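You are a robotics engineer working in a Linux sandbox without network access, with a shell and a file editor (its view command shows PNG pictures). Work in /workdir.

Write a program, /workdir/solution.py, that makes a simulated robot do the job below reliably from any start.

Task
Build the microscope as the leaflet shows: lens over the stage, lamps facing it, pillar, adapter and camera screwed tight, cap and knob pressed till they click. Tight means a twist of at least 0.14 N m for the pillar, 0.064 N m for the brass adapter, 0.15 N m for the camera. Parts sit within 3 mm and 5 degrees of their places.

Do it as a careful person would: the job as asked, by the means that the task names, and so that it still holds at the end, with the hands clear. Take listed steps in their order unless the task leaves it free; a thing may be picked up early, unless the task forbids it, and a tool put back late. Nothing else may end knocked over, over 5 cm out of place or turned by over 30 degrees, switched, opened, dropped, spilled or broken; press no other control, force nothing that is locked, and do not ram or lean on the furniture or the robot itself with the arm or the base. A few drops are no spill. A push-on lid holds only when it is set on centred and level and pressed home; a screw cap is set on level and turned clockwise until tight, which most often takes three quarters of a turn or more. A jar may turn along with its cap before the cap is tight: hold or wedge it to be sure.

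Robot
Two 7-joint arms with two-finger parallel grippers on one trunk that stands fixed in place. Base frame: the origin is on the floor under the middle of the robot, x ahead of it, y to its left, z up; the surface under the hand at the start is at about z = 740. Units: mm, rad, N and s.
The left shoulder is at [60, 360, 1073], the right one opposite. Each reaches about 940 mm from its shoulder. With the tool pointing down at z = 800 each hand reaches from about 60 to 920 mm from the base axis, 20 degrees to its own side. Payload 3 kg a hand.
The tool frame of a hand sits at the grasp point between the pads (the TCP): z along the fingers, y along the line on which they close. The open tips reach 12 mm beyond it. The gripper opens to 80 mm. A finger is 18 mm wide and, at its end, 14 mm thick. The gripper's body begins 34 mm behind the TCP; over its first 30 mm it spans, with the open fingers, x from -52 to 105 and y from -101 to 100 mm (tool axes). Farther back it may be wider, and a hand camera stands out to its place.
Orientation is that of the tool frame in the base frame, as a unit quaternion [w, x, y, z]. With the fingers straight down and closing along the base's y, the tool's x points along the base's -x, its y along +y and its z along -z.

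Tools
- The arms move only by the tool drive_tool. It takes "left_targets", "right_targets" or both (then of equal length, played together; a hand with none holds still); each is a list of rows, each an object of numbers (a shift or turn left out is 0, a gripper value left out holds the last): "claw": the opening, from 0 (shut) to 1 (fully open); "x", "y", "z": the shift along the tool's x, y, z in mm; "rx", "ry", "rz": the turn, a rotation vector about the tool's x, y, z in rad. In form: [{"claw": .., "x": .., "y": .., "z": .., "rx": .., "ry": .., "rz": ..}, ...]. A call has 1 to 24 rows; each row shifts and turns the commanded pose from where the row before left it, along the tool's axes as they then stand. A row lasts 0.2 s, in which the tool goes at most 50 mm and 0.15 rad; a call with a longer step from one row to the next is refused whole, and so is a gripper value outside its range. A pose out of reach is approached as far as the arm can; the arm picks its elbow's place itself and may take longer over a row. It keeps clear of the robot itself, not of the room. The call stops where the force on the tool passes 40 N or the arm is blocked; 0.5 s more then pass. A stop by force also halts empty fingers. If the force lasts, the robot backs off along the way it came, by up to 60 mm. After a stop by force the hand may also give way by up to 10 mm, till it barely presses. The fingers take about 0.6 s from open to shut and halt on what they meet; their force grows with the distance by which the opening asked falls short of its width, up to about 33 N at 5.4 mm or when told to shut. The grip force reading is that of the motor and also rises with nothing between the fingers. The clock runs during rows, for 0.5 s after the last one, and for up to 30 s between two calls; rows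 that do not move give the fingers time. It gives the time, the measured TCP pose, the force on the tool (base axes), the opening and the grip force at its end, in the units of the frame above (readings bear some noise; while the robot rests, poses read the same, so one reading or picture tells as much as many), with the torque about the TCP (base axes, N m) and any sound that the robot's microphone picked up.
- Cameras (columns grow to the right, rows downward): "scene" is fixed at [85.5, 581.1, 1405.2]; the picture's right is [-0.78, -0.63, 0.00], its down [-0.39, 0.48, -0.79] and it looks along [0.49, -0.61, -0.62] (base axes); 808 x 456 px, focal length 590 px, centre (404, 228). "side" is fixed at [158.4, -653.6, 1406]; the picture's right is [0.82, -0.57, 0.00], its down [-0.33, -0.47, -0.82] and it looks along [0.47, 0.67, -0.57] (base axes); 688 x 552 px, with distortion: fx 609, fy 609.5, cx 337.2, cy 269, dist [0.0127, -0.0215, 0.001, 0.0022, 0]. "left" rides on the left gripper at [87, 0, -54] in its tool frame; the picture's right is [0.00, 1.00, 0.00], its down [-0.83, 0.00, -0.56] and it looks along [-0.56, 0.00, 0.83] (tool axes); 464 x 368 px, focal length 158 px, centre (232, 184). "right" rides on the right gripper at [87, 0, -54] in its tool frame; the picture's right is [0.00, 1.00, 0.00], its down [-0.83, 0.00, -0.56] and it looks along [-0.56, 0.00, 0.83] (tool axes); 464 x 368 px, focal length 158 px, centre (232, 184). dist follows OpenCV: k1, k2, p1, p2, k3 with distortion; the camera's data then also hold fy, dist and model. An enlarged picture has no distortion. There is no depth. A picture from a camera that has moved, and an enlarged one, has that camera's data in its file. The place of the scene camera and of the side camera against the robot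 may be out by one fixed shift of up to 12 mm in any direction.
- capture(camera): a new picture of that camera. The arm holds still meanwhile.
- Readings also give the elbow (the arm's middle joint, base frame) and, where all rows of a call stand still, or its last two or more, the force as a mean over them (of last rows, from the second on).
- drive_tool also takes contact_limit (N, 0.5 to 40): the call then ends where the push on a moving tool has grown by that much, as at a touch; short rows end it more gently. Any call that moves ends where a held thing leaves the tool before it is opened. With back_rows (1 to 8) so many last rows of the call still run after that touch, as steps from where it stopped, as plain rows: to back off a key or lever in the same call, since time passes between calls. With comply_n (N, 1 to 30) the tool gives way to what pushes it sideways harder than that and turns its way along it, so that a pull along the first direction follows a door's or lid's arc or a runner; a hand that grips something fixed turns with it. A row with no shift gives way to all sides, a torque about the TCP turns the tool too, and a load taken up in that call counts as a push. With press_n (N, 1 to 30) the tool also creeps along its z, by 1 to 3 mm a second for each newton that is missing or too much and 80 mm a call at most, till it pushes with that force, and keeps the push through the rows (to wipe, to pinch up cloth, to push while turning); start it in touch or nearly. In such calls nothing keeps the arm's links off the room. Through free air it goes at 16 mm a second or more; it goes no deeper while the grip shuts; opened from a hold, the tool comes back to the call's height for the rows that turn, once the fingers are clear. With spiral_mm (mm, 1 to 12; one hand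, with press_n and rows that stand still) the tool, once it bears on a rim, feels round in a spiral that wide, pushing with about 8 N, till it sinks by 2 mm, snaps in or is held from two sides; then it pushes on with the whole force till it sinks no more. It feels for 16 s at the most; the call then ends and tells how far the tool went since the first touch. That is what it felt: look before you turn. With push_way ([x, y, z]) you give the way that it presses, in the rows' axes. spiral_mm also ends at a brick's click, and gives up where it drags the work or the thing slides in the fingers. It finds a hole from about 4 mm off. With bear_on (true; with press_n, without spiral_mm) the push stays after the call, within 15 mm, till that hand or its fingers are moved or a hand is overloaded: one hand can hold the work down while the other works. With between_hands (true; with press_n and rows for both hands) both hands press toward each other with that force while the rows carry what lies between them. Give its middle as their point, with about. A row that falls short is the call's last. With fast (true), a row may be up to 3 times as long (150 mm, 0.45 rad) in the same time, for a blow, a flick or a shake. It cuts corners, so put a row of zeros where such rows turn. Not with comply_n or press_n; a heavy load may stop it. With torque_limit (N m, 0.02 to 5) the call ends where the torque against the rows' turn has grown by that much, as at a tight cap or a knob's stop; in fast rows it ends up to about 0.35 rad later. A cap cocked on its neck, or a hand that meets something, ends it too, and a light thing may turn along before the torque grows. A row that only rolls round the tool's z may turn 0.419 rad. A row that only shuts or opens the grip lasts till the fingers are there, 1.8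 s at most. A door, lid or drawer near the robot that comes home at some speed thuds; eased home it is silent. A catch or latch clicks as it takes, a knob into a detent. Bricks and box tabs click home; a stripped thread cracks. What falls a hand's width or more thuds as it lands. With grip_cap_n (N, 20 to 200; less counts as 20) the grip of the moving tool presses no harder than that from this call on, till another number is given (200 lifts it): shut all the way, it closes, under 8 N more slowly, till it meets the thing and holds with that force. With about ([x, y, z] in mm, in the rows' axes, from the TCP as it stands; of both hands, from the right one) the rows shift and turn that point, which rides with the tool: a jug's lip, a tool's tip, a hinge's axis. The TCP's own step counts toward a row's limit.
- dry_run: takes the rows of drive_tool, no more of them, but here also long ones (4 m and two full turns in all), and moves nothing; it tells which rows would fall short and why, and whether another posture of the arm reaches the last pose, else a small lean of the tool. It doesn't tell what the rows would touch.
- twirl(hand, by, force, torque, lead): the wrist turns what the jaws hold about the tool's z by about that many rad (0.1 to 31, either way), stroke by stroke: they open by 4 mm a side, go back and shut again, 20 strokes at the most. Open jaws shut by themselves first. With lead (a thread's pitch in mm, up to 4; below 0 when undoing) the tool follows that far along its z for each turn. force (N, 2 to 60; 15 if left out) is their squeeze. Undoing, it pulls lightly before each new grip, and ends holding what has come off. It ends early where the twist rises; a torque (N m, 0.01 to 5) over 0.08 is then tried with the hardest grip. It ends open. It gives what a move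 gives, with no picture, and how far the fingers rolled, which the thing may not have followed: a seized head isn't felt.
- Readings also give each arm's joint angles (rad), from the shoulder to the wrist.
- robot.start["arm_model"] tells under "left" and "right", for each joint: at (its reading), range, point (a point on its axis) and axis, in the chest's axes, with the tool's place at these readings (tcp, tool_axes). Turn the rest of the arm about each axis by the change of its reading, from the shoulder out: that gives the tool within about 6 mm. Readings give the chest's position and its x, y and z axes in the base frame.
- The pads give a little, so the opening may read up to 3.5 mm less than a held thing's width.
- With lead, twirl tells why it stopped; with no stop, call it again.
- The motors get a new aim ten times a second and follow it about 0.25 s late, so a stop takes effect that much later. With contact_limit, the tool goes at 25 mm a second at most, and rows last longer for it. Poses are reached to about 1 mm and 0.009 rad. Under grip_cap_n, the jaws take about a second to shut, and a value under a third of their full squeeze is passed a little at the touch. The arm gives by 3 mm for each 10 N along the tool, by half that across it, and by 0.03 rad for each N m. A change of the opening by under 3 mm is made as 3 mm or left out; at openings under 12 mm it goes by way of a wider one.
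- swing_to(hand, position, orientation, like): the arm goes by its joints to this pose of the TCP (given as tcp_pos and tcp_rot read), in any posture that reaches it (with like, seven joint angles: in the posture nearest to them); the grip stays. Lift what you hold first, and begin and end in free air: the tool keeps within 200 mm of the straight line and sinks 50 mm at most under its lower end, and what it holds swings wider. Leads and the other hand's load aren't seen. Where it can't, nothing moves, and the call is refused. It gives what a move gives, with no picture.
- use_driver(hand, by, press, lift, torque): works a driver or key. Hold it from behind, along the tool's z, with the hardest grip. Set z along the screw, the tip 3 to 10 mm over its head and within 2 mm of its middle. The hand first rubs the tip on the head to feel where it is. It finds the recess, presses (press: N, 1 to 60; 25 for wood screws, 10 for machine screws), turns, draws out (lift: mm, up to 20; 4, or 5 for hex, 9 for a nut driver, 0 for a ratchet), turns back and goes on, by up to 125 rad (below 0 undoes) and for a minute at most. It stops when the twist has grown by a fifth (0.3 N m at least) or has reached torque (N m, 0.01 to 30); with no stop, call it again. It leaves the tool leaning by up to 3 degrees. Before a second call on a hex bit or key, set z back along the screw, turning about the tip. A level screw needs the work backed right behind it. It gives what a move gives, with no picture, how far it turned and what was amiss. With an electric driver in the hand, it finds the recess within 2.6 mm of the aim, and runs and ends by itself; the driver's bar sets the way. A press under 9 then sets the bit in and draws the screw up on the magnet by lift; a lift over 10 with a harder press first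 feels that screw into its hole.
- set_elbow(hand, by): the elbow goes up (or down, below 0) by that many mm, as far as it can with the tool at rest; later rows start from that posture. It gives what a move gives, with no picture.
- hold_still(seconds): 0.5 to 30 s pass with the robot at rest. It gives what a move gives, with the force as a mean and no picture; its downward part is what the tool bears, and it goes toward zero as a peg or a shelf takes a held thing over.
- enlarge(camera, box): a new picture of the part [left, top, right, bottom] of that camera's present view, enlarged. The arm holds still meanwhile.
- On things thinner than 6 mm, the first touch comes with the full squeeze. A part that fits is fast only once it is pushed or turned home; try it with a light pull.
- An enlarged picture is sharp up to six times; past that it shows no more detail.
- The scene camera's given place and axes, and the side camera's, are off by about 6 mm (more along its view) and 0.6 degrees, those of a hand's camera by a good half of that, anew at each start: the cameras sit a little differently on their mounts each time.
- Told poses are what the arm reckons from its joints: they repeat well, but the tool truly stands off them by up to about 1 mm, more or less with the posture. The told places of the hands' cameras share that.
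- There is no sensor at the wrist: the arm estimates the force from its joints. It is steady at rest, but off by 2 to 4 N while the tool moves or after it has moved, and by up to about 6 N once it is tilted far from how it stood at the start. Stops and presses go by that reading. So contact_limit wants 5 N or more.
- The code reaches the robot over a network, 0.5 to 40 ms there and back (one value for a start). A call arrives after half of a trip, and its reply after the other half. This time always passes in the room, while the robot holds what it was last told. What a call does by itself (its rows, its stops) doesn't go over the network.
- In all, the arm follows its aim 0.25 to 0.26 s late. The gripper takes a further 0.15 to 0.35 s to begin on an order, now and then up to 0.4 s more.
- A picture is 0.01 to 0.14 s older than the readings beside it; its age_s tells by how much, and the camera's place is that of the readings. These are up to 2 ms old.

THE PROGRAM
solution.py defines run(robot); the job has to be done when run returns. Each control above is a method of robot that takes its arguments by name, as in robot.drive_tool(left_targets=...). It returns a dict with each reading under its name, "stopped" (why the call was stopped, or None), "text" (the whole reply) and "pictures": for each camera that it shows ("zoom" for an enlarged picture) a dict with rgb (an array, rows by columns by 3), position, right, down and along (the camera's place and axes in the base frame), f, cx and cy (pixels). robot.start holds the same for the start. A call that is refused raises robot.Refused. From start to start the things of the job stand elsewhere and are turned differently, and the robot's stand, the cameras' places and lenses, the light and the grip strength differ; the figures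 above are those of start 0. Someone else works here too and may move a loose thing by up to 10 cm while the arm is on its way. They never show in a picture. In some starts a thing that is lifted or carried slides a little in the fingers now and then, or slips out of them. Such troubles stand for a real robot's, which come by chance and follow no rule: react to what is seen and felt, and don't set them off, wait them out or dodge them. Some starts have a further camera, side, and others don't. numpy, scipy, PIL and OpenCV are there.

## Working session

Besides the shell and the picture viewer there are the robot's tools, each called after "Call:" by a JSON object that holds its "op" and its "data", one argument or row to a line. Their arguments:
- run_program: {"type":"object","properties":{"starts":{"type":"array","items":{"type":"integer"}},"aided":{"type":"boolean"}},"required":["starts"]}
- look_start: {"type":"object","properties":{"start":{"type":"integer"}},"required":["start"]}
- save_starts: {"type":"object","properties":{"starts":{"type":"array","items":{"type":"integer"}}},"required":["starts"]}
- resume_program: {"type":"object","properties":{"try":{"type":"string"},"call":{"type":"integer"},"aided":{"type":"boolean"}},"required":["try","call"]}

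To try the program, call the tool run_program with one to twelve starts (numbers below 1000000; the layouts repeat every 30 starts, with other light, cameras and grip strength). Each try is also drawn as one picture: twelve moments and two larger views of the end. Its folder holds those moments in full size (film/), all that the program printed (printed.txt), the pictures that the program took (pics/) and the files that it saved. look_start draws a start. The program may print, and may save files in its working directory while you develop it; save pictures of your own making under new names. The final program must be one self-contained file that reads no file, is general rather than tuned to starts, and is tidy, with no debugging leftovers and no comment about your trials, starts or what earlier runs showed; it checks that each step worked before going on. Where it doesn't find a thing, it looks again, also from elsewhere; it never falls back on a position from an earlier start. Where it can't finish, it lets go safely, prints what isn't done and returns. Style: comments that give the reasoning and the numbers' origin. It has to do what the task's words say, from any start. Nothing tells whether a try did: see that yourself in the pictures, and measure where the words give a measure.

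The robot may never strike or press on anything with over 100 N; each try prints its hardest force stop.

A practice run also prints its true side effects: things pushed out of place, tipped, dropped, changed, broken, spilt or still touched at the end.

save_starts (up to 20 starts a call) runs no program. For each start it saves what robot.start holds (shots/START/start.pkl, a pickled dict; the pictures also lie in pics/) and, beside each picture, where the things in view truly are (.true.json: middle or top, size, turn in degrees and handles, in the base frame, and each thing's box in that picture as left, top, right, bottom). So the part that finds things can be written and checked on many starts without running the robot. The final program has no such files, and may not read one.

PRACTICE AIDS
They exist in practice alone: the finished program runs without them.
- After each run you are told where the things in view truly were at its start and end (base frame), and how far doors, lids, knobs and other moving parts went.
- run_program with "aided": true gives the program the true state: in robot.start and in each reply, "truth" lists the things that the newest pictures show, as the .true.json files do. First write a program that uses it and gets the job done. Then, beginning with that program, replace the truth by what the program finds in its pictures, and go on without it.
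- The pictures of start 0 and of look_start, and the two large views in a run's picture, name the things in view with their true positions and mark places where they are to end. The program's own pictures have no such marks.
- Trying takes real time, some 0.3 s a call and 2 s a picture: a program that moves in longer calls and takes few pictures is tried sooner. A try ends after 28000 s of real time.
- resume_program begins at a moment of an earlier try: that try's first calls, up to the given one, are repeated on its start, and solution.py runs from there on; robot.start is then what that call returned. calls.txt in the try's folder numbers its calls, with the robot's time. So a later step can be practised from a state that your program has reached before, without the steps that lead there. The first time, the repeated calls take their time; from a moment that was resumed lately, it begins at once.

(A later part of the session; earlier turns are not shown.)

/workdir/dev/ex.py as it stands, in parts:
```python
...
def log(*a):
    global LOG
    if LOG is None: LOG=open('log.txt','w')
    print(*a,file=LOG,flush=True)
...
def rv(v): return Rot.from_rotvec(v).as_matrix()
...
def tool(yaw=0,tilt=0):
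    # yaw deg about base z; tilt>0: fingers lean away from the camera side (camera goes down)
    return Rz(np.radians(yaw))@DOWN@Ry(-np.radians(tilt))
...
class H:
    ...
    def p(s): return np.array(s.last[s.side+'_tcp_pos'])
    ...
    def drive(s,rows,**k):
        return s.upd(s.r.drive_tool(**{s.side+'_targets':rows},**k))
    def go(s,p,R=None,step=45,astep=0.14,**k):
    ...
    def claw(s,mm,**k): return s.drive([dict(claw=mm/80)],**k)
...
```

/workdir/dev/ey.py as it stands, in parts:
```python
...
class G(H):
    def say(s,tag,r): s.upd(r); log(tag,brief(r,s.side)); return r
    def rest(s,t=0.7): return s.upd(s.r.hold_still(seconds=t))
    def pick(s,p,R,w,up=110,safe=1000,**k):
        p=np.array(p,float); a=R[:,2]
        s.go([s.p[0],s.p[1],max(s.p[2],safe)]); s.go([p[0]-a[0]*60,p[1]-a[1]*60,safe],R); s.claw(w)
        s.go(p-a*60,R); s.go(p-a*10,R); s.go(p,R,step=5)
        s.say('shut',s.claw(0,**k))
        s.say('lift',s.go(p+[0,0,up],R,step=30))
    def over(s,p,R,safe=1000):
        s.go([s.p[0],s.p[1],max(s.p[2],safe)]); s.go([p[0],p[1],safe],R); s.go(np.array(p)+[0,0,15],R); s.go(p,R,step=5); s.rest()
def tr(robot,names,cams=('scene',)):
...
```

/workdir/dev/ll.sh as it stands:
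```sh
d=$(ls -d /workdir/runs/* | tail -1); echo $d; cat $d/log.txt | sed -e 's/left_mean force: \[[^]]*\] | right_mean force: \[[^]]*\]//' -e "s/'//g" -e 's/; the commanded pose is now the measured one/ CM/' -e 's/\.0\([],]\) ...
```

```bash
cd /workdir && for d in $(ls -d runs/* | tail -3); do echo $d; grep -v -e '^shut' -e '^lift' $d/log.txt | sed -e "s/'//g" -e 's/truth {name: focus arm, //' | cut -c1-120; done
```

```text
runs/016_start11
   centre: [629.0, 200.0, 765.0], yaw: -90.0, tilt: 0, foot_top_z: [748.0, 782.0]}
STOP stopped in row 3 (left hand): the held thing left the tool; the commanded pose is now the measured one
mode 0 0.0
   centre: [633.0, 199.0, 765.0], yaw: -88.0, tilt: 0, foot_top_z: [748.0, 782.0]}
   centre: [633.0, 199.0, 965.0], yaw: -90.0, tilt: 1, foot_top_z: [947.0, 982.0]}
   centre: [633.0, 199.0, 964.0], yaw: -90.0, tilt: 1, foot_top_z: [946.0, 982.0]}
mode 1 0.7
   centre: [688.0, 201.0, 773.0], yaw: -91.0, tilt: 10, foot_top_z: [746.0, 800.0]}
   centre: [688.0, 200.0, 973.0], yaw: -89.0, tilt: 8, foot_top_z: [947.0, 1000.0]}
   centre: [688.0, 200.0, 974.0], yaw: -89.0, tilt: 8, foot_top_z: [947.0, 1000.0]}
go err left [646.51 199.28 762.  ] [1.19 0.32 6.4 ] [ 0.   -0.01 -0.  ]
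go err left [646.51 199.28 862.  ] [-1.01  0.42 -2.8 ] [-0.    0.01  0.01]
mode 0 0.0
   centre: [688.0, 201.0, 773.0], yaw: -88.0, tilt: 11, foot_top_z: [746.0, 800.0]}
   centre: [688.0, 202.0, 971.0], yaw: -85.0, tilt: 6, foot_top_z: [946.0, 995.0]}
   centre: [688.0, 202.0, 970.0], yaw: -85.0, tilt: 6, foot_top_z: [946.0, 995.0]}
mode 1 0.4
   centre: [739.0, 216.0, 774.0], yaw: -72.0, tilt: 24, foot_top_z: [744.0, 803.0]}
go err left [700.45 203.09 769.  ] [-0.05 -0.39  2.2 ] [ 0. -0. -0.]
   centre: [739.0, 218.0, 970.0], yaw: -70.0, tilt: 13, foot_top_z: [944.0, 997.0]}
   centre: [739.0, 219.0, 970.0], yaw: -70.0, tilt: 13, foot_top_z: [943.0, 996.0]}
   centre: [739.0, 219.0, 969.0], yaw: -70.0, tilt: 13, foot_top_z: [943.0, 996.0]}
STOP stopped in row 4 (left hand): the force on the tool passed its limit at 41 N (the readings are from after the stop)
go err left [700.   203.81 822.  ] [ 9.6  -4.81 63.2 ] [ 0.08 -0.03 -0.  ]
STOP stopped in row 2 (left hand): the force on the tool passed its limit at 41 N (the readings are from after the stop)
go err left [700.   203.81 772.  ] [ 14.6   -4.91 110.3 ] [ 0.11 -0.05 -0.01]
STOP stopped in row 8 (left hand): the force on the tool passed its limit at 42 N (the readings are from after the stop)
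go err left [700.   203.81 762.  ] [ 18.3   -5.81 113.7 ] [ 0.19 -0.06 -0.  ]
go err left [700.   203.81 862.  ] [ 7.1  -0.51 22.2 ] [ 0.09 -0.02 -0.01]
go err left [700.   203.81 982.  ] [ -2.4   -6.71 -23.1 ] [-0.09  0.02  0.01]
mode 0 0.0
   centre: [774.0, 193.0, 773.0], yaw: -40.0, tilt: 19, foot_top_z: [735.0, 810.0]}
STOP stopped in row 5 (left hand): the force on the tool passed its limit at 42 N (the readings are from after the stop)
go err left [700.   203.81 782.  ] [  8.7   -3.91 103.3 ] [ 0.08 -0.03  0.01]
STOP stopped in row 8 (left hand): the force on the tool passed its limit at 44 N (the readings are from after the stop)
go err left [700.   203.81 762.  ] [ 13.5   -6.01 114.3 ] [ 0.11 -0.03  0.  ]
   centre: [774.0, 193.0, 773.0], yaw: -40.0, tilt: 19, foot_top_z: [735.0, 810.0]}
go err left [782.03 202.58 779.  ] [-0.43  0.42  3.1 ] [-0.02  0.   -0.  ]
go err left [782.03 202.58 769.  ] [ 0.77  0.22 11.5 ] [-0.04 -0.01 -0.01]
go err left [782.03 202.58 869.  ] [ -2.13   3.32 -15.6 ] [0.05 0.02 0.01]
mode 1 53.6
   centre: [774.0, 193.0, 982.0], yaw: -41.0, tilt: 18, foot_top_z: [944.0, 1021.0]}
go err left [782.03 202.58 769.  ] [ 0.87  0.12 15.3 ] [-0.04 -0.02 -0.02]
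go err left [782.03 202.58 969.  ] [ -5.63   9.02 -14.1 ] [0.05 0.02 0.01]
runs/016_start17
   centre: [627.0, 306.0, 765.0], yaw: -85.0, tilt: 0, foot_top_z: [748.0, 782.0]}
mode 0 0.0
   centre: [665.0, 296.0, 765.0], yaw: -86.0, tilt: 0, foot_top_z: [748.0, 782.0]}
   centre: [666.0, 296.0, 765.0], yaw: -85.0, tilt: 0, foot_top_z: [748.0, 782.0]}
STOP stopped in row 2 (left hand): the force on the tool passed its limit at 40 N (the readings are from after the stop)
go err left [678.45 297.09 779.  ] [-0.05 -0.59  3.9 ] [ 0.01  0.   -0.  ]
go err left [678.45 297.09 769.  ] [ 3.25 -0.39 11.8 ] [ 0.03 -0.   -0.  ]
go err left [678.45 297.09 869.  ] [ -3.85  -2.69 -10.8 ] [-0.04 -0.    0.  ]
mode 1 51.4
   centre: [661.0, 296.0, 973.0], yaw: -86.0, tilt: 5, foot_top_z: [954.0, 993.0]}
go err left [678.45 297.09 769.  ] [ 4.35 -0.59 13.3 ] [ 0.05 -0.   -0.  ]
go err left [678.45 297.09 969.  ] [ -3.45  -7.59 -14.2 ] [-0.05  0.01  0.  ]
   centre: [666.0, 295.0, 765.0], yaw: -85.0, tilt: 0, foot_top_z: [748.0, 782.0]}
STOP stopped in row 2 (left hand): the force on the tool passed its limit at 40 N (the readings are from after the stop)
go err left [624.66 291.38 772.  ] [ 0.64 -0.58 38.8 ] [ 0.01 -0.    0.  ]
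STOP stopped in row 10 (left hand): the force on the tool passed its limit at 42 N (the readings are from after the stop
go err left [624.66 291.38 762.  ] [ 2.74 -1.28 18.8 ] [ 0.08 -0.05  0.04]
mode 0 0.0
   centre: [666.0, 295.0, 765.0], yaw: -85.0, tilt: 0, foot_top_z: [748.0, 782.0]}
STOP stopped in row 5 (left hand): the force on the tool passed its limit at 40 N (the readings are from after the stop)
go err left [624.66 291.38 782.  ] [-0.56  0.82  2.8 ] [0.01 0.01 0.  ]
STOP stopped in row 5 (left hand): the force on the tool passed its limit at 41 N (the readings are from after the stop)
go err left [624.66 291.38 762.  ] [ 4.04 -1.68 18.1 ] [ 0.06 -0.04  0.02]
   centre: [666.0, 295.0, 765.0], yaw: -85.0, tilt: 0, foot_top_z: [748.0, 782.0]}
go err left [678.45 296.09 779.  ] [ 1.15 -1.59  2.8 ] [0.02 0.   0.  ]
go err left [678.45 296.09 769.  ] [ 4.55  0.31 11.6 ] [ 0.04 -0.01  0.  ]
go err left [678.45 296.09 869.  ] [ -4.25  -2.89 -16.4 ] [-0.06  0.01 -0.  ]
mode 1 51.4
   centre: [661.0, 296.0, 974.0], yaw: -85.0, tilt: 6, foot_top_z: [953.0, 995.0]}
go err left [678.45 296.09 769.  ] [ 5.05 -1.19 14.3 ] [ 0.06 -0.01 -0.  ]
go err left [678.45 296.09 969.  ] [ -4.45  -8.59 -15.  ] [-0.05  0.    0.  ]
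   centre: [667.0, 294.0, 765.0], yaw: -85.0, tilt: 0, foot_top_z: [748.0, 782.0]}
STOP stopped in row 2 (left hand): the force on the tool passed its limit at 40 N (the readings are from after the stop)
go err left [625.66 290.38 772.  ] [ 1.24  0.02 11.8 ] [ 0.  0. -0.]
go err left [625.66 290.38 762.  ] [ 3.24 -1.18 17.2 ] [ 0.06 -0.03  0.02]
go err left [625.66 290.38 862.  ] [ -0.16  -2.78 -17.6 ] [-0.06  0.04 -0.02]
mode 0 0.0
   centre: [667.0, 294.0, 765.0], yaw: -85.0, tilt: 0, foot_top_z: [748.0, 782.0]}
STOP stopped in row 5 (left hand): the force on the tool passed its limit at 40 N (the readings are from after the stop)
go err left [625.66 290.38 782.  ] [-0.06  0.02  7.4 ] [0.   0.01 0.  ]
STOP stopped in row 6 (left hand): the force on the tool passed its limit at 44 N (the readings are from after the stop)
go err left [625.66 290.38 762.  ] [ 3.94 -2.38 21.3 ] [ 0.08 -0.05  0.02]
   centre: [667.0, 294.0, 765.0], yaw: -85.0, tilt: 0, foot_top_z: [748.0, 782.0]}
go err left [679.45 295.09 779.  ] [ 0.75 -0.39  3.3 ] [ 0.02 -0.    0.  ]
go err left [679.45 295.09 769.  ] [ 4.35  0.21 11.8 ] [ 0.04 -0.01  0.  ]
go err left [679.45 295.09 869.  ] [ -3.45  -4.19 -15.4 ] [-0.05  0.01 -0.  ]
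mode 1 51.4
   centre: [662.0, 295.0, 973.0], yaw: -85.0, tilt: 5, foot_top_z: [952.0, 994.0]}
go err left [679.45 295.09 769.  ] [ 5.15 -1.49 14.1 ] [ 0.05 -0.01  0.  ]
go err left [679.45 295.09 969.  ] [ -3.05  -9.29 -14.2 ] [-0.06  0.01 -0.  ]
runs/016_start5
   centre: [479.0, 300.0, 765.0], yaw: -90.0, tilt: 0, foot_top_z: [748.0, 782.0]}
mode 0 55.7
   centre: [480.0, 300.0, 985.0], yaw: -90.0, tilt: 0, foot_top_z: [967.0, 1002.0]}
   centre: [480.0, 301.0, 765.0], yaw: -90.0, tilt: 0, foot_top_z: [748.0, 782.0]}
mode 1 51.8
   centre: [479.0, 302.0, 985.0], yaw: -91.0, tilt: 0, foot_top_z: [968.0, 1002.0]}
   centre: [479.0, 301.0, 765.0], yaw: -90.0, tilt: 0, foot_top_z: [748.0, 782.0]}
mode 0 55.7
   centre: [479.0, 301.0, 984.0], yaw: -91.0, tilt: 0, foot_top_z: [967.0, 1002.0]}
   centre: [479.0, 301.0, 765.0], yaw: -91.0, tilt: 0, foot_top_z: [748.0, 782.0]}
mode 1 51.8
   centre: [479.0, 301.0, 984.0], yaw: -91.0, tilt: 0, foot_top_z: [967.0, 1002.0]}
   centre: [479.0, 302.0, 765.0], yaw: -91.0, tilt: 0, foot_top_z: [748.0, 782.0]}
mode 0 55.7
   centre: [479.0, 302.0, 986.0], yaw: -91.0, tilt: 1, foot_top_z: [968.0, 1004.0]}
   centre: [479.0, 302.0, 765.0], yaw: -91.0, tilt: 0, foot_top_z: [748.0, 782.0]}
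mode 1 51.8
   centre: [479.0, 302.0, 984.0], yaw: -90.0, tilt: 1, foot_top_z: [967.0, 1002.0]}
```

```bash
cd /workdir && cat > solution.py <<'E'
import sys; sys.path.insert(0,'/workdir/dev')
from ey import *
F=np.array([480,85,764.])
def run(robot):
    R=G(robot,'right'); L=G(robot,'left'); L.rest(); R.rest()
    N=['zoom lens','focus arm']
    R.go([500,-400,1100])
    L.pick(F+[113,130,-16+155],tool(0),50,up=50)
    L.over(F+[90,0,16+155+3],tool(0),safe=970)
    L.say('pillar spiral',L.drive([{}]*3,press_n=8,spiral_mm=4))
    L.say('twirl',robot.twirl(hand='left',by=31,force=30,torque=0.25,lead=1.5))
    L.go(L.p+[0,0,100]); log(L.q); L.go([550,250,1050],tool(60)); L.go([550,250,1050],tool(0))
    L.pick([669,280,740+66],tool(0),60,up=100)
    L.over([570,85,946+66-6],tool(0),safe=1050)
    L.say('down',L.go([570,85,946-25],step=20,contact_limit=10))
    L.say('open',L.claw(50)); L.go(L.p+[0,0,130])
    L.pick([479-41.5,300,748+14],tool(0),78,up=100)
    L.over([480,85,946+14+3],tool(0),safe=1050)
    L.say('down',L.go([480,85,838+14-2],step=20,contact_limit=8))
    L.say('open',L.claw(68)); L.go(L.p+[0,0,180]); tr(robot,['focus arm'])
    L.go([450,400,1050])
    R.pick([668,-122,740+14],tool(0),50)
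    R.over([570,85,946+14+3],tool(0),safe=1030)
    R.say('cap spiral',R.drive([{}]*3,press_n=20,spiral_mm=4))
    R.say('open',R.claw(44)); R.go(R.p+[0,0,80]); tr(robot,['pillar cap'])
    R.pick([593,-45,748+69],tool(0),70,up=120)
    R.go([480,-45,980])
    R.over([480,85,852+69+55+4],tool(0),safe=1000)
    R.say('lens down',R.go([480,85,852+14-4],step=20,contact_limit=8))
    tr(robot,N)
    R.say('open',R.claw(62)); R.go(R.p+[0,0,130]); tr(robot,N)
    R.pick([578,-118,748+22],tool(0),54)
    R.go([480,-118,1000])
    R.over([480,85,870+22+4],tool(50),safe=1000)
    R.say('ad spiral',R.drive([{}]*3,press_n=6,spiral_mm=3))
    tr(robot,N+['brass adapter']); log(R.q)
E
```

```text
(no output)
```

Call:
{"op": "run_program", "data": {
  "starts": [5],
  "aided": true
}}

```text
start 5: the program ran to its end; ended at 213 s after 113 calls; force stops 1, the hardest at 52 N; side effects: scope adapter is still touched; picture: runs/017_start5/film.png
truly, at the start (base frame, mm): stage disc middle [393.0, 225.0, 761.0], turned -90.0 degrees; lamp middle [352.0, 33.0, 757.0], turned -111.0 degrees; lamp middle [677.0, -226.0, 748.0], turned -40.0 degrees; height sleeve middle [669.0, 280.0, 775.0], turned -150.0 degrees; focus arm middle [479.0, 300.0, 765.0], turned -90.0 degrees; zoom lens middle [593.0, -45.0, 784.0], turned -90.0 degrees; dimmer knob middle [490.0, 384.0, 756.0], turned -15.0 degrees; pillar middle [593.0, 215.0, 837.0], turned -90.0 degrees; pillar cap middle [668.0, -122.0, 747.0], turned 47.0 degrees; brass adapter middle [578.0, -118.0, 766.0], turned 149.0 degrees; camera middle [499.0, -69.0, 771.0], turned 14.0 degrees; white charging lead middle [617.0, -310.0, 742.0]; small flat plug middle [716.0, -284.0, 744.0], turned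 -90.0 degrees; wide plug middle [717.0, -336.0, 744.0], turned -90.0 degrees; microscope foot middle [508.0, 85.0, 764.0], turned -90.0 degrees; microscope work board middle [493.0, 85.0, 751.0], turned -90.0 degrees
truly, at the end (base frame, mm): stage disc middle [393.0, 225.0, 761.0], turned -90.0 degrees; lamp middle [352.0, 33.0, 757.0], turned -111.0 degrees; lamp middle [677.0, -226.0, 748.0], turned -40.0 degrees; height sleeve middle [669.0, 280.0, 775.0], turned -150.0 degrees; focus arm middle [479.0, 300.0, 765.0], turned -90.0 degrees; zoom lens middle [580.0, 142.0, 784.0], turned 175.0 degrees; dimmer knob middle [490.0, 384.0, 756.0], turned -15.0 degrees; pillar middle [570.0, 85.0, 858.0], turned -166.0 degrees; pillar cap middle [570.0, 85.0, 946.0], turned 46.0 degrees; brass adapter middle [480.0, 82.0, 880.0], turned -161.0 degrees; camera middle [499.0, -69.0, 771.0], turned 14.0 degrees; microscope foot middle [508.0, 85.0, 764.0], turned -90.0 degrees; microscope work board middle [493.0, 85.0, 751.0], turned -90.0 degrees; microscope leaflet middle [807.0, 68.0, 873.0], turned -91.0 degrees; white charging lead middle [617.0, -310.0, 742.0]
```

```bash
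cd /workdir && sh dev/ll.sh | grep -v -e '^shut' -e '^lift' | cut -c1-260 | sed -e 's/truth {name: //' | head -50
```

```text
/workdir/runs/017_start5
pillar spiral [t23.6]  ||  | the left tool went since the first touch: [0, 0.1, 0] | stopped in row 3 (left hand): it sank and bears again, or is held from two sides CM || p[569.8  84.7 929.4] F[-0.7  0.  -2.4] Tq[-0.01, -0.03, -0.08] w25.0 g32.2
twirl [t87.7]  ||  | fingers rolled: 20.071 | strokes: 7 || p[569.5  84.5 924.3] F[ 0.3 -0.2 -1.6] Tq[0.05, 0.11, -0.09] w38.7 g0.0
[-0.56  0.3   1.13  2.01 -0.33  1.02 -3.64]
go err left [ 550.  250. 1050.] [  9.4 -75.5 -12.3] [-0.   0.  -0.4]
go err left [ 550.  250. 1050.] [  8.7 -75.  -11.8] [-0.    0.   -1.44]
go err left [ 669.  280. 1000.] [-111.4 -105.8   38.2] [-0.    0.   -1.44]
go err left [669. 280. 866.] [-111.2 -105.6  171.3] [-0.    0.   -1.43]
go err left [669. 280. 816.] [-112.7 -105.5  220.2] [-0.    0.   -1.43]
go err left [669. 280. 806.] [-115.1 -106.1  227.4] [-0.   -0.01 -1.43]
go err left [669. 280. 906.] [-115.4 -105.8  126.5] [-0.   -0.01 -1.43]
go err left [ 570.   85. 1050.] [-17.1  87.8   0.6] [-0.   -0.01 -1.42]
go err left [ 570.   85. 1021.] [-17.2  88.   29.6] [-0.   -0.01 -1.42]
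go err left [ 570.   85. 1006.] [-17.9  87.4  44.5] [-0.    0.   -1.41]
STOP stopped in row 7 (left hand): the force on the tool changed by as much as was asked; the commanded pose now lies on the rows line, as far along as the tool got
go err left [570.  85. 921.] [-3.8 21.3 29.9] [-0.  0.  0.]
down [t109.1]  || stopped in row 7 (left hand): the force on the tool changed by as much as was asked; the commanded pose now lies on the rows line, as far along as the tool got || p[566.2 106.3 950.9] F[-0.1  0.3  0. ] Tq[0, 0.09, -0.13] w0.0 g24.9
open [t110.2]  ||  || p[566.  105.7 950.7] F[ 0.2  0.3 -1.2] Tq[-0.14, 0.15, -0.21] w50.2 g0.0
go err left [ 437.5  300.  1000. ] [ 124.1 -187.6   77.6] [ 0.    0.   -1.37]
go err left [437.5 300.  822. ] [ 123.9 -186.8  254.9] [-0.01  0.   -1.36]
go err left [437.5 300.  772. ] [ 123.8 -186.7  305.1] [-0.01  0.   -1.36]
go err left [437.5 300.  762. ] [ 120.3 -187.9  311.8] [-0.01  0.   -1.35]
go err left [437.5 300.  862. ] [ 120.4 -187.9  211.8] [-0.01  0.   -1.35]
go err left [ 480.   85. 1050.] [77.9 27.1 23.8] [-0.01  0.   -1.35]
go err left [480.  85. 978.] [77.9 27.1 95.8] [-0.01  0.   -1.35]
go err left [480.  85. 963.] [ 77.9  27.1 110.8] [-0.01  0.   -1.35]
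STOP stopped in row 10 (left hand): the force on the tool changed by as much as was asked; the commanded pose now lies on the rows line, as far along as the tool got
go err left [480.  85. 850.] [22.9  7.6 63.6] [ 0.  0. -0.]
down [t133.3]  || stopped in row 10 (left hand): the force on the tool changed by as much as was asked; the commanded pose now lies on the rows line, as far along as the tool got || p[502.9  92.6 913.6] F[-0.2 -0.2  1.3] Tq[0.18, -0.01, -0.02] w0.0 g23.1
open [t134.6]  ||  || p[499.   92.3 913.4] F[-10.5   2.    0.4] Tq[0.12, -0.15, -0.05] w66.6 g0.0
go err left [ 499.    92.3 1093.4] [ 5.3 -0.1  0.5] [-0.  0. -0.]
   focus arm, centre: [479, 300, 765], yaw: -90, tilt: 0, foot_top_z: [748, 782]}
go err left [ 450.  400. 1050.] [  28.8 -170.4   24.6] [-0.   -0.   -0.01]
cap spiral [t161.7]  ||  | the right tool went since the first touch: [-0.2, -0.8, -1] | heard: snap | stopped in row 3 (right hand): it sank and bears again, or is held from two sides CM || p[570.4  84.7 951.8] F[-0.5  1.3  0.9] Tq[-0.11, 0.15, -0.12] w28.5 g
open [t162.8]  ||  || p[570.9  83.9 951.7] F[-0.5 -0.9 -0.6] Tq[-0.08, -0.08, -0.11] w43.5 g0.1
   pillar cap, centre: [570, 85, 946], yaw: 46, tilt: 0, foot_top_z: [939, 953]}
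go err right [480.  85. 995.] [1.9 0.  4.2] [-0.03  0.    0.  ]
go err right [480.  85. 980.] [ 1.9 -0.1 19.2] [-0.03  0.    0.  ]
go err right [480.  85. 862.] [  1.8  -0.1 137.2] [0. 0. 0.]
lens down [t179.6]  || right hand out of reach, approached as far as the arm can: row 1 (row 1: the arm would meet the other arm; short by 20.0 mm and 0.0 rad) || p[481.8  84.9 999.2] F[ 0.1 -9.8  0.1] Tq[1.34, 0, 0.04] w49.3 g32.1
   focus arm, centre: [479, 300, 765], yaw: -90, tilt: 0, foot_top_z: [748, 782]}
   zoom lens, centre: [482, 86, 967], yaw: -90, tilt: 2, foot_top_z: [930, 1004]}
open [t180.7]  ||  | heard: thud || p[482.   84.6 999.7] F[ 2.  -9.6  0.8] Tq[1.3, 0.19, 0.04] w62.4 g0.0
STOP stopped in row 3 (left hand): the force on the tool passed its limit at 52 N (the readings are from after the stop) (hand on the other arm) CM
go err right [ 482.    84.6 1129.7] [  1.9  -4.4 -88.7] [0.05 0.02 0.02]
   focus arm, centre: [479, 300, 765], yaw: -90, tilt: 0, foot_top_z: [748, 782]}
   zoom lens, centre: [580, 142, 784], yaw: 175, tilt: 90, foot_top_z: [750, 817]}
go err right [ 480.   85. 1000.] [-0.3 -4.6  0.2] [ 0.   -0.    0.02]
go err right [480.  85. 911.] [ 0.1 -3.6 55.8] [-0.   -0.    0.02]
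go err right [480.  85. 896.] [-0.4 -3.6 70.4] [-0.   -0.    0.02]
```

```bash
cd /workdir && cat >> dev/ey.py <<'E'
def yaw_of(R): return np.degrees(np.arctan2(-R[1,0],-R[0,0]))
def strokes(h,xy,a0,a1,w,n,press,tq,step=0.2,names=(),cams=('scene',)):
    """clockwise from yaw a0 (deg) to a1"""
    for k in range(n):
        m=int(np.ceil(np.radians(a0-a1)/step))
        r=h.say('stroke',h.drive([dict(rz=np.radians(a0-a1)/m)]*m,**(dict(press_n=press) if press else {}),torque_limit=tq)); log('    yaw %.1f'%yaw_of(h.R))
        if names: tr(h.r,names,cams)
        if r['stopped']: return True
        h.claw(w); z=h.p[2]
        h.go([xy[0],xy[1],z],tool((a0+a1)/2)); h.go([xy[0],xy[1],z],tool(a0)); h.claw(0)
E
cat > solution.py <<'E'
import sys; sys.path.insert(0,'/workdir/dev')
from ey import *
F=np.array([480,85,764.])
def run(robot):
    R=G(robot,'right'); L=G(robot,'left'); L.rest(); R.rest()
    N=['zoom lens','focus arm']
    R.go([500,-400,1100])
    L.pick(F+[113,130,-16+155],tool(0),50,up=50)
    L.go([570,85,970],tool(80))
    L.over(F+[90,0,16+155+3],tool(80),safe=970)
    L.say('pillar spiral',L.drive([{}]*3,press_n=8,spiral_mm=4)); log(L.q)
    strokes(L,(570,85),80,-100,36,12,6,0.3,names=['pillar'])
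    L.claw(40)
    L.go(L.p+[0,0,100]); log(L.q); L.go([550,250,1050],tool(0))
    L.pick([669,280,740+66],tool(0),60,up=100)
    L.over([570,85,946+66-6],tool(0),safe=1050)
    L.say('down',L.go([570,85,946-25],step=20,contact_limit=10))
    L.say('open',L.claw(50)); L.go(L.p+[0,0,130])
    L.pick([479-41.5,300,748+14],tool(0),78,up=100)
    L.over([480,85,946+14+3],tool(0),safe=1050)
    L.say('down',L.go([480,85,838+14-2],step=20,contact_limit=8))
    L.say('open',L.claw(68)); L.go(L.p+[0,0,180]); tr(robot,['focus arm'])
    L.go([450,400,1050])
    R.pick([668,-122,740+14],tool(0),50)
    R.over([570,85,946+14+3],tool(0),safe=1030)
    R.say('cap spiral',R.drive([{}]*3,press_n=20,spiral_mm=4))
    R.say('open',R.claw(44)); R.go(R.p+[0,0,80]); tr(robot,['pillar cap'])
    R.pick([593,-45,748+69],tool(0),70,up=120)
    R.go([480,-45,980])
    R.over([480,85,852+69+55+4],tool(0),safe=1000)
    R.say('lens down',R.go([480,85,852+14-4],step=20,contact_limit=8))
    tr(robot,N)
    R.say('open',R.claw(62)); R.go(R.p+[0,0,130]); tr(robot,N)
    R.pick([578,-118,748+22],tool(0),54)
    R.go([480,-118,1000])
    R.over([480,85,870+22+4],tool(50),safe=1000)
    R.say('ad spiral',R.drive([{}]*3,press_n=6,spiral_mm=3))
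    tr(robot,N+['brass adapter']); log(R.q)
E
```

```text
(no output)
```

Call:
{"op": "run_program", "data": {
  "starts": [5],
  "aided": true
}}

```text
start 5: the program ran to its end; ended at 256 s after 151 calls; force stops 0; side effects: scope adapter is still touched; picture: runs/018_start5/film.png
truly, at the start (base frame, mm): stage disc middle [393.0, 225.0, 761.0], turned -90.0 degrees; lamp middle [352.0, 33.0, 757.0], turned -111.0 degrees; lamp middle [677.0, -226.0, 748.0], turned -40.0 degrees; height sleeve middle [669.0, 280.0, 775.0], turned -150.0 degrees; focus arm middle [479.0, 300.0, 765.0], turned -90.0 degrees; zoom lens middle [593.0, -45.0, 784.0], turned -90.0 degrees; dimmer knob middle [490.0, 384.0, 756.0], turned -15.0 degrees; pillar middle [593.0, 215.0, 837.0], turned -90.0 degrees; pillar cap middle [668.0, -122.0, 747.0], turned 47.0 degrees; brass adapter middle [578.0, -118.0, 766.0], turned 149.0 degrees; camera middle [499.0, -69.0, 771.0], turned 14.0 degrees; white charging lead middle [617.0, -310.0, 742.0]; small flat plug middle [716.0, -284.0, 744.0], turned -90.0 degrees; wide plug middle [717.0, -336.0, 744.0], turned -90.0 degrees; microscope foot middle [508.0, 85.0, 764.0], turned -90.0 degrees; microscope work board middle [493.0, 85.0, 751.0], turned -90.0 degrees
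truly, at the end (base frame, mm): stage disc middle [393.0, 225.0, 761.0], turned -90.0 degrees; lamp middle [352.0, 33.0, 757.0], turned -111.0 degrees; lamp middle [677.0, -226.0, 748.0], turned -40.0 degrees; height sleeve middle [570.0, 85.0, 803.0], turned -152.0 degrees; focus arm middle [522.0, 84.0, 854.0], turned -90.0 degrees; zoom lens middle [481.0, 84.0, 833.0], turned -88.0 degrees; dimmer knob middle [490.0, 384.0, 756.0], turned -15.0 degrees; pillar middle [570.0, 85.0, 857.0], turned -7.0 degrees; pillar cap middle [570.0, 85.0, 945.0], turned 47.0 degrees; brass adapter middle [480.0, 84.0, 884.0], turned -163.0 degrees; camera middle [499.0, -69.0, 771.0], turned 14.0 degrees; microscope foot middle [509.0, 85.0, 764.0], turned -90.0 degrees; microscope work board middle [493.0, 85.0, 751.0], turned -90.0 degrees; microscope leaflet middle [807.0, 68.0, 873.0], turned -91.0 degrees; white charging lead middle [617.0, -310.0, 742.0]
```

```bash
cd /workdir && sh dev/ll.sh | grep -v -e '^shut' -e '^lift' | cut -c1-260 | sed -e 's/truth {name: //' | head -60
```

```text
/workdir/runs/018_start5
pillar spiral [t26.2]  ||  | the left tool went since the first touch: [-1.2, -1, -6.4] | stopped in row 3 (left hand): it sank and bears again, or is held from two sides CM || p[569.2  83.7 928.3] F[ 0.7  0.2 -3.6] Tq[-0.05, -0.1, -0.02] w24.6 g31.9
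[ 0.39  0.28  0.11  2.1  -0.04  0.76  1.92]
stroke [t29.9]  ||  || p[569.8  85.2 927.5] F[-2.5  4.2  6. ] Tq[-0.08, 0.39, -0.17] w24.6 g31.9
    yaw -99.8
   pillar, centre: [570, 85, 862], yaw: 166, tilt: 0, foot_top_z: [773, 951]}
go err left [570.   85.  927.5] [-0.7 -1.8 -2.9] [-0.   -0.01 -0.  ]
stroke [t42]  ||  || p[569.6  83.6 926.1] F[-4.1 -2.7  6.5] Tq[0.14, 0.32, -0.15] w24.6 g32.1
    yaw -100.3
   pillar, centre: [570, 85, 862], yaw: -15, tilt: 0, foot_top_z: [773, 951]}
go err left [570.   85.  926.1] [ 0.5  2.1 -3.3] [ 0.  0. -0.]
stroke [t54.4]  ||  || p[569.8  83.9 926. ] F[-6.9  1.3  7.8] Tq[0.12, 0.15, -0.07] w24.6 g31.7
    yaw -100.2
   pillar, centre: [570, 85, 861], yaw: 165, tilt: 0, foot_top_z: [772, 950]}
go err left [570.  85. 926.] [-0.2  0.9 -4.1] [ 0.01 -0.   -0.  ]
stroke [t66.4]  ||  || p[569.9  84.1 924. ] F[-7.5 -0.1  7. ] Tq[0.05, 0.06, -0.14] w24.6 g32.0
    yaw -100.2
   pillar, centre: [571, 85, 860], yaw: -15, tilt: 0, foot_top_z: [771, 949]}
go err left [570.  85. 924.] [ 1.1  0.9 -3.5] [-0.    0.01 -0.  ]
stroke [t78.6]  ||  || p[569.8  83.8 922.9] F[-1.8 -0.8  6.1] Tq[0.21, 0.03, 0.01] w24.6 g32.7
    yaw -100.1
   pillar, centre: [570, 85, 859], yaw: 165, tilt: 0, foot_top_z: [770, 948]}
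go err left [570.   85.  922.8] [ 0.2  1.4 -3.9] [ 0. -0. -0.]
stroke [t90.6]  ||  || p[569.8  83.7 921.2] F[-1.7 -1.4  6.7] Tq[0.07, 0.25, -0.09] w24.6 g32.4
    yaw -100.3
   pillar, centre: [571, 85, 859], yaw: -15, tilt: 0, foot_top_z: [770, 948]}
go err left [570.   85.  921.1] [ 0.3  1.3 -3.7] [ 0. -0. -0.]
stroke [t102.8]  ||  || p[569.8  83.9 919.3] F[-3.  -2.4  6.2] Tq[0.21, 0.14, -0.16] w24.6 g32.1
    yaw -100.0
   pillar, centre: [571, 85, 858], yaw: 165, tilt: 0, foot_top_z: [769, 947]}
go err left [570.   85.  919.2] [ 0.   0.9 -3.2] [ 0.    0.01 -0.  ]
stroke [t115.5]  || stopped in row 16 (left hand): the torque grew by the amount asked CM || p[569.9  84.5 918.6] F[-0.3 -1.1 -0.8] Tq[0.09, 0.12, -0.16] w25.0 g32.4
    yaw -96.6
   pillar, centre: [571, 85, 857], yaw: -8, tilt: 0, foot_top_z: [768, 946]}
[ 0.06  0.16  0.45  2.02 -0.08  0.97 -1.12]
down [t139.5]  ||  || p[569.6  84.5 921.1] F[ 1.8  2.2 -1.4] Tq[0.02, 0.04, 0.07] w35.5 g31.8
open [t140.6]  ||  | heard: thud || p[569.4  84.2 920.9] F[ 0.1  0.9 -1.4] Tq[-0.08, 0.2, -0.15] w49.6 g0.1
down [t165]  ||  || p[480.   85.  851.1] F[ 0.3 -1.1  0.9] Tq[0.16, 0.01, -0.09] w55.7 g32.0
open [t166.1]  ||  || p[480.1  85.  850. ] F[ 0.4 -1.1  0.5] Tq[0.16, 0.11, -0.22] w67.8 g0.2
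   focus arm, centre: [522, 85, 854], yaw: -90, tilt: 2, foot_top_z: [835, 873]}
go err right [ 570.   85. 1030.] [ 1.9 -0.4 -0.7] [0.   0.   0.01]
cap spiral [t196]  ||  | the right tool went since the first touch: [-0.3, -0.5, -0.9] | heard: snap | stopped in row 3 (right hand): it sank and bears again, or is held from two sides CM || p[570.3  84.5 951.6] F[-1.6  0.1 -0.1] Tq[-0.22, -0.04, -0.03] w28.5 
open [t197.1]  ||  || p[570.1  84.3 951.5] F[-1.3 -1.  -0.3] Tq[0.03, -0.12, -0.02] w43.5 g0.1
   pillar cap, centre: [570, 85, 945], yaw: 47, tilt: 0, foot_top_z: [938, 952]}
STOP stopped in row 6 (right hand): the force on the tool changed by as much as was asked; the commanded pose now lies on the rows line, as far along as the tool got
go err right [480.  85. 862.] [0.6 1.5 4.6] [-0.   -0.01  0.01]
lens down [t218.9]  || stopped in row 6 (right hand): the force on the tool changed by as much as was asked; the commanded pose now lies on the rows line, as far along as the tool got || p[480.6  86.5 866.6] F[-2.  -0.8  0.8] Tq[0.02, -0.26, -0.12] w49.3 g31.7
   focus arm, centre: [522, 86, 854], yaw: -91, tilt: 2, foot_top_z: [835, 873]}
   zoom lens, centre: [481, 87, 833], yaw: -90, tilt: 2, foot_top_z: [796, 871]}
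open [t220]  ||  || p[480.7  86.3 866.6] F[ 0.2 -2.1  1.6] Tq[0.15, -0.06, -0.15] w62.4 g0.0
   focus arm, centre: [522, 86, 854], yaw: -91, tilt: 2, foot_top_z: [835, 873]}
   zoom lens, centre: [482, 86, 833], yaw: -90, tilt: 2, foot_top_z: [796, 871]}
ad spiral [t256.4]  ||  | the right tool went since the first touch: [-0.8, -1.4, -0.6] || p[479.4  83.9 888.1] F[-0.1 -1.4  6.2] Tq[-0.01, -0.13, -0.16] w33.0 g32.2
   focus arm, centre: [522, 84, 854], yaw: -90, tilt: 2, foot_top_z: [834, 873]}
   zoom lens, centre: [481, 84, 833], yaw: -88, tilt: 2, foot_top_z: [796, 871]}
   brass adapter, centre: [480, 84, 884], yaw: -163, tilt: 2, foot_top_z: [866, 903]}
[ 0.54  0.44  0.29  1.99 -0.2   0.74  0.1 ]
151 256.5 s capture
```

```bash
cd /workdir && cat >> dev/ey.py <<'E'
def short(robot,names):
    r=robot.capture(camera='scene'); log('     ',' | '.join('%s %s y%d t%d'%(t['name'][-5:],[int(v) for v in t['centre']],t['yaw'],t['tilt']) for t in r['truth'] if t['name'] in names))
def strokes2(h,xy,a0,a1,w,n,press,tq,step=0.2,names=()):
    z=h.p[2]
    for k in range(n):
        m=int(np.ceil(np.radians(a0-a1)/step))
        r=h.say('stroke',h.drive([dict(rz=np.radians(a0-a1)/m)]*m,**(dict(press_n=press) if press else {}),torque_limit=tq)); log('    yaw %.1f'%yaw_of(h.R))
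        short(h.r,names)
        if r['stopped']: return True
        h.claw(w)
        for it in range(2): h.go([xy[0],xy[1],z],tool(a0))
        h.claw(0)
E
cat > solution.py <<'E'
import sys; sys.path.insert(0,'/workdir/dev')
from ey import *
def run(robot):
    R=G(robot,'right'); L=G(robot,'left'); L.rest(); R.rest()
    N=['zoom lens','focus arm','brass adapter']
    strokes2(R,(480,85),50,-50,44,16,15,0.2,names=N)
E
```

```text
(no output)
```

Call:
{"op": "resume_program", "data": {
  "try": "018_start5",
  "call": 151,
  "aided": true
}}

```text
start 5: the program ran to its end; ended at 384 s after 82 calls; force stops 1, the hardest at 40 N; side effects: scope adapter is still touched; picture: runs/019_start5/film.png
truly, at the start (base frame, mm): stage disc middle [393.0, 225.0, 761.0], turned -90.0 degrees; lamp middle [352.0, 33.0, 757.0], turned -111.0 degrees; lamp middle [677.0, -226.0, 748.0], turned -40.0 degrees; height sleeve middle [669.0, 280.0, 775.0], turned -150.0 degrees; focus arm middle [479.0, 300.0, 765.0], turned -90.0 degrees; zoom lens middle [593.0, -45.0, 784.0], turned -90.0 degrees; dimmer knob middle [490.0, 384.0, 756.0], turned -15.0 degrees; pillar middle [593.0, 215.0, 837.0], turned -90.0 degrees; pillar cap middle [668.0, -122.0, 747.0], turned 47.0 degrees; brass adapter middle [578.0, -118.0, 766.0], turned 149.0 degrees; camera middle [499.0, -69.0, 771.0], turned 14.0 degrees; white charging lead middle [617.0, -310.0, 742.0]; small flat plug middle [716.0, -284.0, 744.0], turned -90.0 degrees; wide plug middle [717.0, -336.0, 744.0], turned -90.0 degrees; microscope foot middle [508.0, 85.0, 764.0], turned -90.0 degrees; microscope work board middle [493.0, 85.0, 751.0], turned -90.0 degrees
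truly, at the end (base frame, mm): stage disc middle [393.0, 225.0, 761.0], turned -90.0 degrees; lamp middle [352.0, 33.0, 757.0], turned -111.0 degrees; lamp middle [677.0, -226.0, 748.0], turned -40.0 degrees; height sleeve middle [572.0, 85.0, 803.0], turned -153.0 degrees; focus arm middle [523.0, 86.0, 854.0], turned -91.0 degrees; zoom lens middle [482.0, 86.0, 833.0], turned 112.0 degrees; dimmer knob middle [490.0, 384.0, 756.0], turned -15.0 degrees; pillar middle [572.0, 85.0, 857.0], turned -9.0 degrees; pillar cap middle [572.0, 85.0, 945.0], turned 45.0 degrees; brass adapter middle [481.0, 87.0, 882.0], turned 39.0 degrees; camera middle [500.0, -69.0, 771.0], turned 14.0 degrees; microscope foot middle [510.0, 85.0, 764.0], turned -90.0 degrees; microscope work board middle [493.0, 85.0, 751.0], turned -90.0 degrees; microscope leaflet middle [807.0, 68.0, 873.0], turned -91.0 degrees; white charging lead middle [617.0, -310.0, 742.0]
```

```bash
cd /workdir && sh dev/ll.sh | grep -v -e '^shut' -e '^lift' -e '^go err' | cut -c1-200 | sed -e 's/truth {name: //' | head -60
```

```text
/workdir/runs/019_start5
stroke [t261.6]  ||  || p[479.5  85.9 887.4] F[-2.9  0.3 15.4] Tq[0.12, -0.37, -0.05] w33.0 g32.2
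    yaw -50.2
      s arm [522, 85, 854] y-90 t2 |  lens [481, 85, 833] y-89 t2 | apter [480, 85, 884] y98 t2
stroke [t271.3]  ||  || p[480.3  86.8 887.5] F[-4.7 -2.1 13.8] Tq[0.17, -0.55, -0.19] w33.3 g31.7
    yaw -49.8
      s arm [522, 86, 854] y-91 t2 |  lens [481, 86, 833] y-90 t2 | apter [480, 87, 884] y-2 t2
stroke [t280.6]  ||  || p[480.5  86.6 887.4] F[-4.  -1.3 14.5] Tq[0.25, -0.4, -0.09] w33.0 g31.6
    yaw -49.9
      s arm [522, 86, 854] y-91 t2 |  lens [482, 86, 833] y-94 t2 | apter [480, 87, 883] y-105 t2
stroke [t289]  ||  || p[480.3  87.1 888.1] F[-0.9 -1.4 13.8] Tq[0.31, -0.06, -0.18] w33.3 g32.1
    yaw -50.0
      s arm [522, 86, 854] y-91 t2 |  lens [482, 86, 833] y-95 t2 | apter [480, 87, 883] y152 t2
stroke [t298.3]  ||  || p[480.5  86.6 886.3] F[-3.3 -0.1 13.5] Tq[0.24, -0.21, -0.11] w33.3 g31.2
    yaw -50.2
      s arm [522, 85, 854] y-90 t2 |  lens [482, 85, 833] y-68 t1 | apter [481, 86, 883] y107 t1
stroke [t307.6]  ||  || p[479.8  87.1 886.2] F[-2.4  0.4 15.8] Tq[0.2, -0.11, -0.08] w33.3 g32.1
    yaw -49.7
      s arm [522, 86, 854] y-91 t2 |  lens [482, 86, 833] y-77 t2 | apter [480, 87, 883] y15 t2
stroke [t316.8]  ||  || p[480.3  87.3 887.5] F[-2.8  0.5 11.9] Tq[0.32, -0.16, -0.05] w33.0 g31.7
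    yaw -50.1
      s arm [522, 86, 854] y-91 t2 |  lens [482, 86, 833] y-77 t2 | apter [481, 87, 882] y-84 t2
stroke [t327.1]  ||  || p[480.8  86.3 886.9] F[-3.5  0.8 14.3] Tq[0.17, -0.21, -0.14] w33.0 g31.3
    yaw -49.8
      s arm [523, 86, 854] y-91 t2 |  lens [482, 86, 833] y-71 t2 | apter [481, 86, 882] y-177 t2
stroke [t336.6]  ||  || p[481.7  86.1 888.9] F[-0.3 -2.5 16.6] Tq[0.24, -0.05, -0.16] w33.3 g32.4
    yaw -50.7
      s arm [523, 85, 854] y-90 t2 |  lens [482, 86, 834] y-54 t1 | apter [481, 87, 883] y110 t1
stroke [t345.4]  || stops so far: 1, the hardest at 40 N || p[480.6  87.  887.5] F[-3.6 -1.2 15.9] Tq[0.22, -0.33, -0.15] w33.0 g31.7
    yaw -49.9
      s arm [523, 86, 854] y-91 t2 |  lens [482, 87, 833] y-52 t2 | apter [480, 87, 882] y30 t2
stroke [t354.6]  || stops so far: 1, the hardest at 40 N || p[480.5  87.3 888.3] F[-2.4  0.8 14.9] Tq[0.43, -0.41, -0.08] w33.3 g32.3
    yaw -50.2
      s arm [523, 86, 854] y-91 t2 |  lens [482, 86, 833] y-84 t1 | apter [481, 86, 882] y-97 t1
stroke [t363.9]  || stops so far: 1, the hardest at 40 N || p[480.8  87.1 888.3] F[-0.1 -0.7 13.5] Tq[0.17, -0.22, -0.05] w33.0 g31.1
    yaw -50.3
      s arm [523, 85, 854] y-90 t2 |  lens [482, 86, 833] y-110 t2 | apter [481, 87, 882] y-173 t2
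stroke [t374.9]  || stops so far: 1, the hardest at 40 N || p[480.8  88.3 888.2] F[-2.2  0.  15.1] Tq[0.46, -0.43, -0.06] w33.3 g31.8
    yaw -49.5
      s arm [523, 86, 854] y-91 t2 |  lens [482, 87, 833] y179 t2 | apter [481, 88, 882] y106 t2
stroke [t384]  || stops so far: 1, the hardest at 40 N | stopped in row 9 (right hand): the torque grew by the amount asked CM || p[480.2  88.1 888.3] F[-0.7 -0.1  1.8] Tq[-0.07, -0.32, -0.1] w33.0 g3
    yaw -35.3
      s arm [523, 86, 854] y-91 t2 |  lens [482, 86, 833] y112 t2 | apter [481, 87, 882] y39 t2
233 384.0 s capture
```

```bash
cd /workdir
cat > dev/ez.py <<'E'
from ey import *
class A(G):
    """hand with tracked aim"""
    def sync(s): s.ap,s.aR=s.p,s.R
    def to(s,p,R=None,step=45,astep=0.14,extra=0,**k):
        p=np.array(p,float); R=s.aR if R is None else R; p0,R0=s.ap,s.aR
        w=Rot.from_matrix(R0.T@R).as_rotvec()
        n=int(max(1,np.ceil(np.linalg.norm(p-p0)/step),np.ceil(np.linalg.norm(w)/astep))); rows=[]
        for i in range(n):
            d=(R0@rv(w*i/n)).T@(p-p0)/n
            rows.append(dict(x=d[0],y=d[1],z=d[2],rx=w[0]/n,ry=w[1]/n,rz=w[2]/n))
        r=s.drive(rows+[{}]*extra,**k); s.ap,s.aR=p,R
        if r['stopped']: s.sync()
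        return r
    def fix(s,p,R=None):
        for k in range(3):
            s.to(p,R); s.rest(); e=np.linalg.norm(s.p-p)
            if e<1.2: break
            s.sync()
def strokes3(h,C,ax,a0,a1,w,n,press,tq,names=(),step=0.2,pitch=0.8):
    Rt=rv(np.cross([0,0,1],ax)); C=np.array(C,float); ax=np.array(ax)
    for k in range(n):
        h.to(C-ax*press*0.3,Rt@tool(a0))
        r=h.say('stroke',h.to(C-ax*(press*0.3+pitch*(a0-a1)/360),Rt@tool(a1),astep=step,torque_limit=tq)); ya=yaw_of(h.R)
        h.to(C,Rt@tool(ya)); short(h.r,names)
        if r['stopped']: log('   at yaw %.1f'%ya)
        h.claw(w); h.to(C,Rt@tool(a0),astep=0.14); h.claw(0)
        if r['stopped']: return True
E
cat > solution.py <<'E'
import sys; sys.path.insert(0,'/workdir/dev')
from ez import *
def run(robot):
    R=A(robot,'right'); L=A(robot,'left'); L.rest(); R.rest(); L.sync(); R.sync()
    N=['zoom lens','focus arm','brass adapter','camera']
    for tq in (0.02,0.04,0.06,0.09,0.12):
        for st in (0.1,0.3):
            L.to(L.ap,tool(50)); r=L.to(L.ap,tool(-50),astep=st,torque_limit=tq); log('air',tq,st,r['stopped'],'%.0f'%yaw_of(L.R))
    R.claw(46); R.to(R.p+[0,0,20]); R.rest(); R.sync()
    ax=np.array([-0.03,0,1]); ax/=np.linalg.norm(ax); Rt=rv(np.cross([0,0,1],ax))
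    C=np.array([480,84.5,890.])
    R.fix(C,Rt@tool(50)); R.claw(0)
    strokes3(R,C,ax,50,-50,44,14,15,0.15,names=N[:3])
    log('again'); strokes3(R,C,ax,50,-50,44,2,15,0.15,names=N[:3])
    R.claw(50); R.to(C+[0,0,110],tool(0))
    R.pick([499,-69,748+36],tool(14),64); R.go([480,-69,1000]); R.over([479,84.5,899+36+4],tool(50),safe=1000); R.sync()
    R.say('cam down',R.to(R.ap-[0,0,14],step=2,contact_limit=6)); short(robot,N)
E
```

```text
(no output)
```

Call:
{"op": "resume_program", "data": {
  "try": "018_start5",
  "call": 151,
  "aided": true
}}

```text
start 5: the program ran to its end; ended at 342 s after 60 calls; force stops 0; side effects: scope camera is still touched; picture: runs/020_start5/film.png
truly, at the start (base frame, mm): stage disc middle [393.0, 225.0, 761.0], turned -90.0 degrees; lamp middle [352.0, 33.0, 757.0], turned -111.0 degrees; lamp middle [677.0, -226.0, 748.0], turned -40.0 degrees; height sleeve middle [669.0, 280.0, 775.0], turned -150.0 degrees; focus arm middle [479.0, 300.0, 765.0], turned -90.0 degrees; zoom lens middle [593.0, -45.0, 784.0], turned -90.0 degrees; dimmer knob middle [490.0, 384.0, 756.0], turned -15.0 degrees; pillar middle [593.0, 215.0, 837.0], turned -90.0 degrees; pillar cap middle [668.0, -122.0, 747.0], turned 47.0 degrees; brass adapter middle [578.0, -118.0, 766.0], turned 149.0 degrees; camera middle [499.0, -69.0, 771.0], turned 14.0 degrees; white charging lead middle [617.0, -310.0, 742.0]; small flat plug middle [716.0, -284.0, 744.0], turned -90.0 degrees; wide plug middle [717.0, -336.0, 744.0], turned -90.0 degrees; microscope foot middle [508.0, 85.0, 764.0], turned -90.0 degrees; microscope work board middle [493.0, 85.0, 751.0], turned -90.0 degrees
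truly, at the end (base frame, mm): stage disc middle [393.0, 225.0, 761.0], turned -90.0 degrees; lamp middle [352.0, 33.0, 757.0], turned -111.0 degrees; lamp middle [677.0, -226.0, 748.0], turned -40.0 degrees; height sleeve middle [571.0, 84.0, 803.0], turned -143.0 degrees; focus arm middle [522.0, 85.0, 854.0], turned -90.0 degrees; zoom lens middle [481.0, 86.0, 834.0], turned -78.0 degrees; dimmer knob middle [490.0, 384.0, 756.0], turned -15.0 degrees; pillar middle [571.0, 85.0, 857.0], turned -5.0 degrees; pillar cap middle [571.0, 85.0, 945.0], turned 49.0 degrees; brass adapter middle [480.0, 85.0, 884.0], turned 85.0 degrees; camera middle [479.0, 84.0, 922.0], turned 50.0 degrees; microscope foot middle [509.0, 85.0, 764.0], turned -90.0 degrees; microscope work board middle [493.0, 85.0, 751.0], turned -90.0 degrees; microscope leaflet middle [807.0, 68.0, 873.0], turned -91.0 degrees
```

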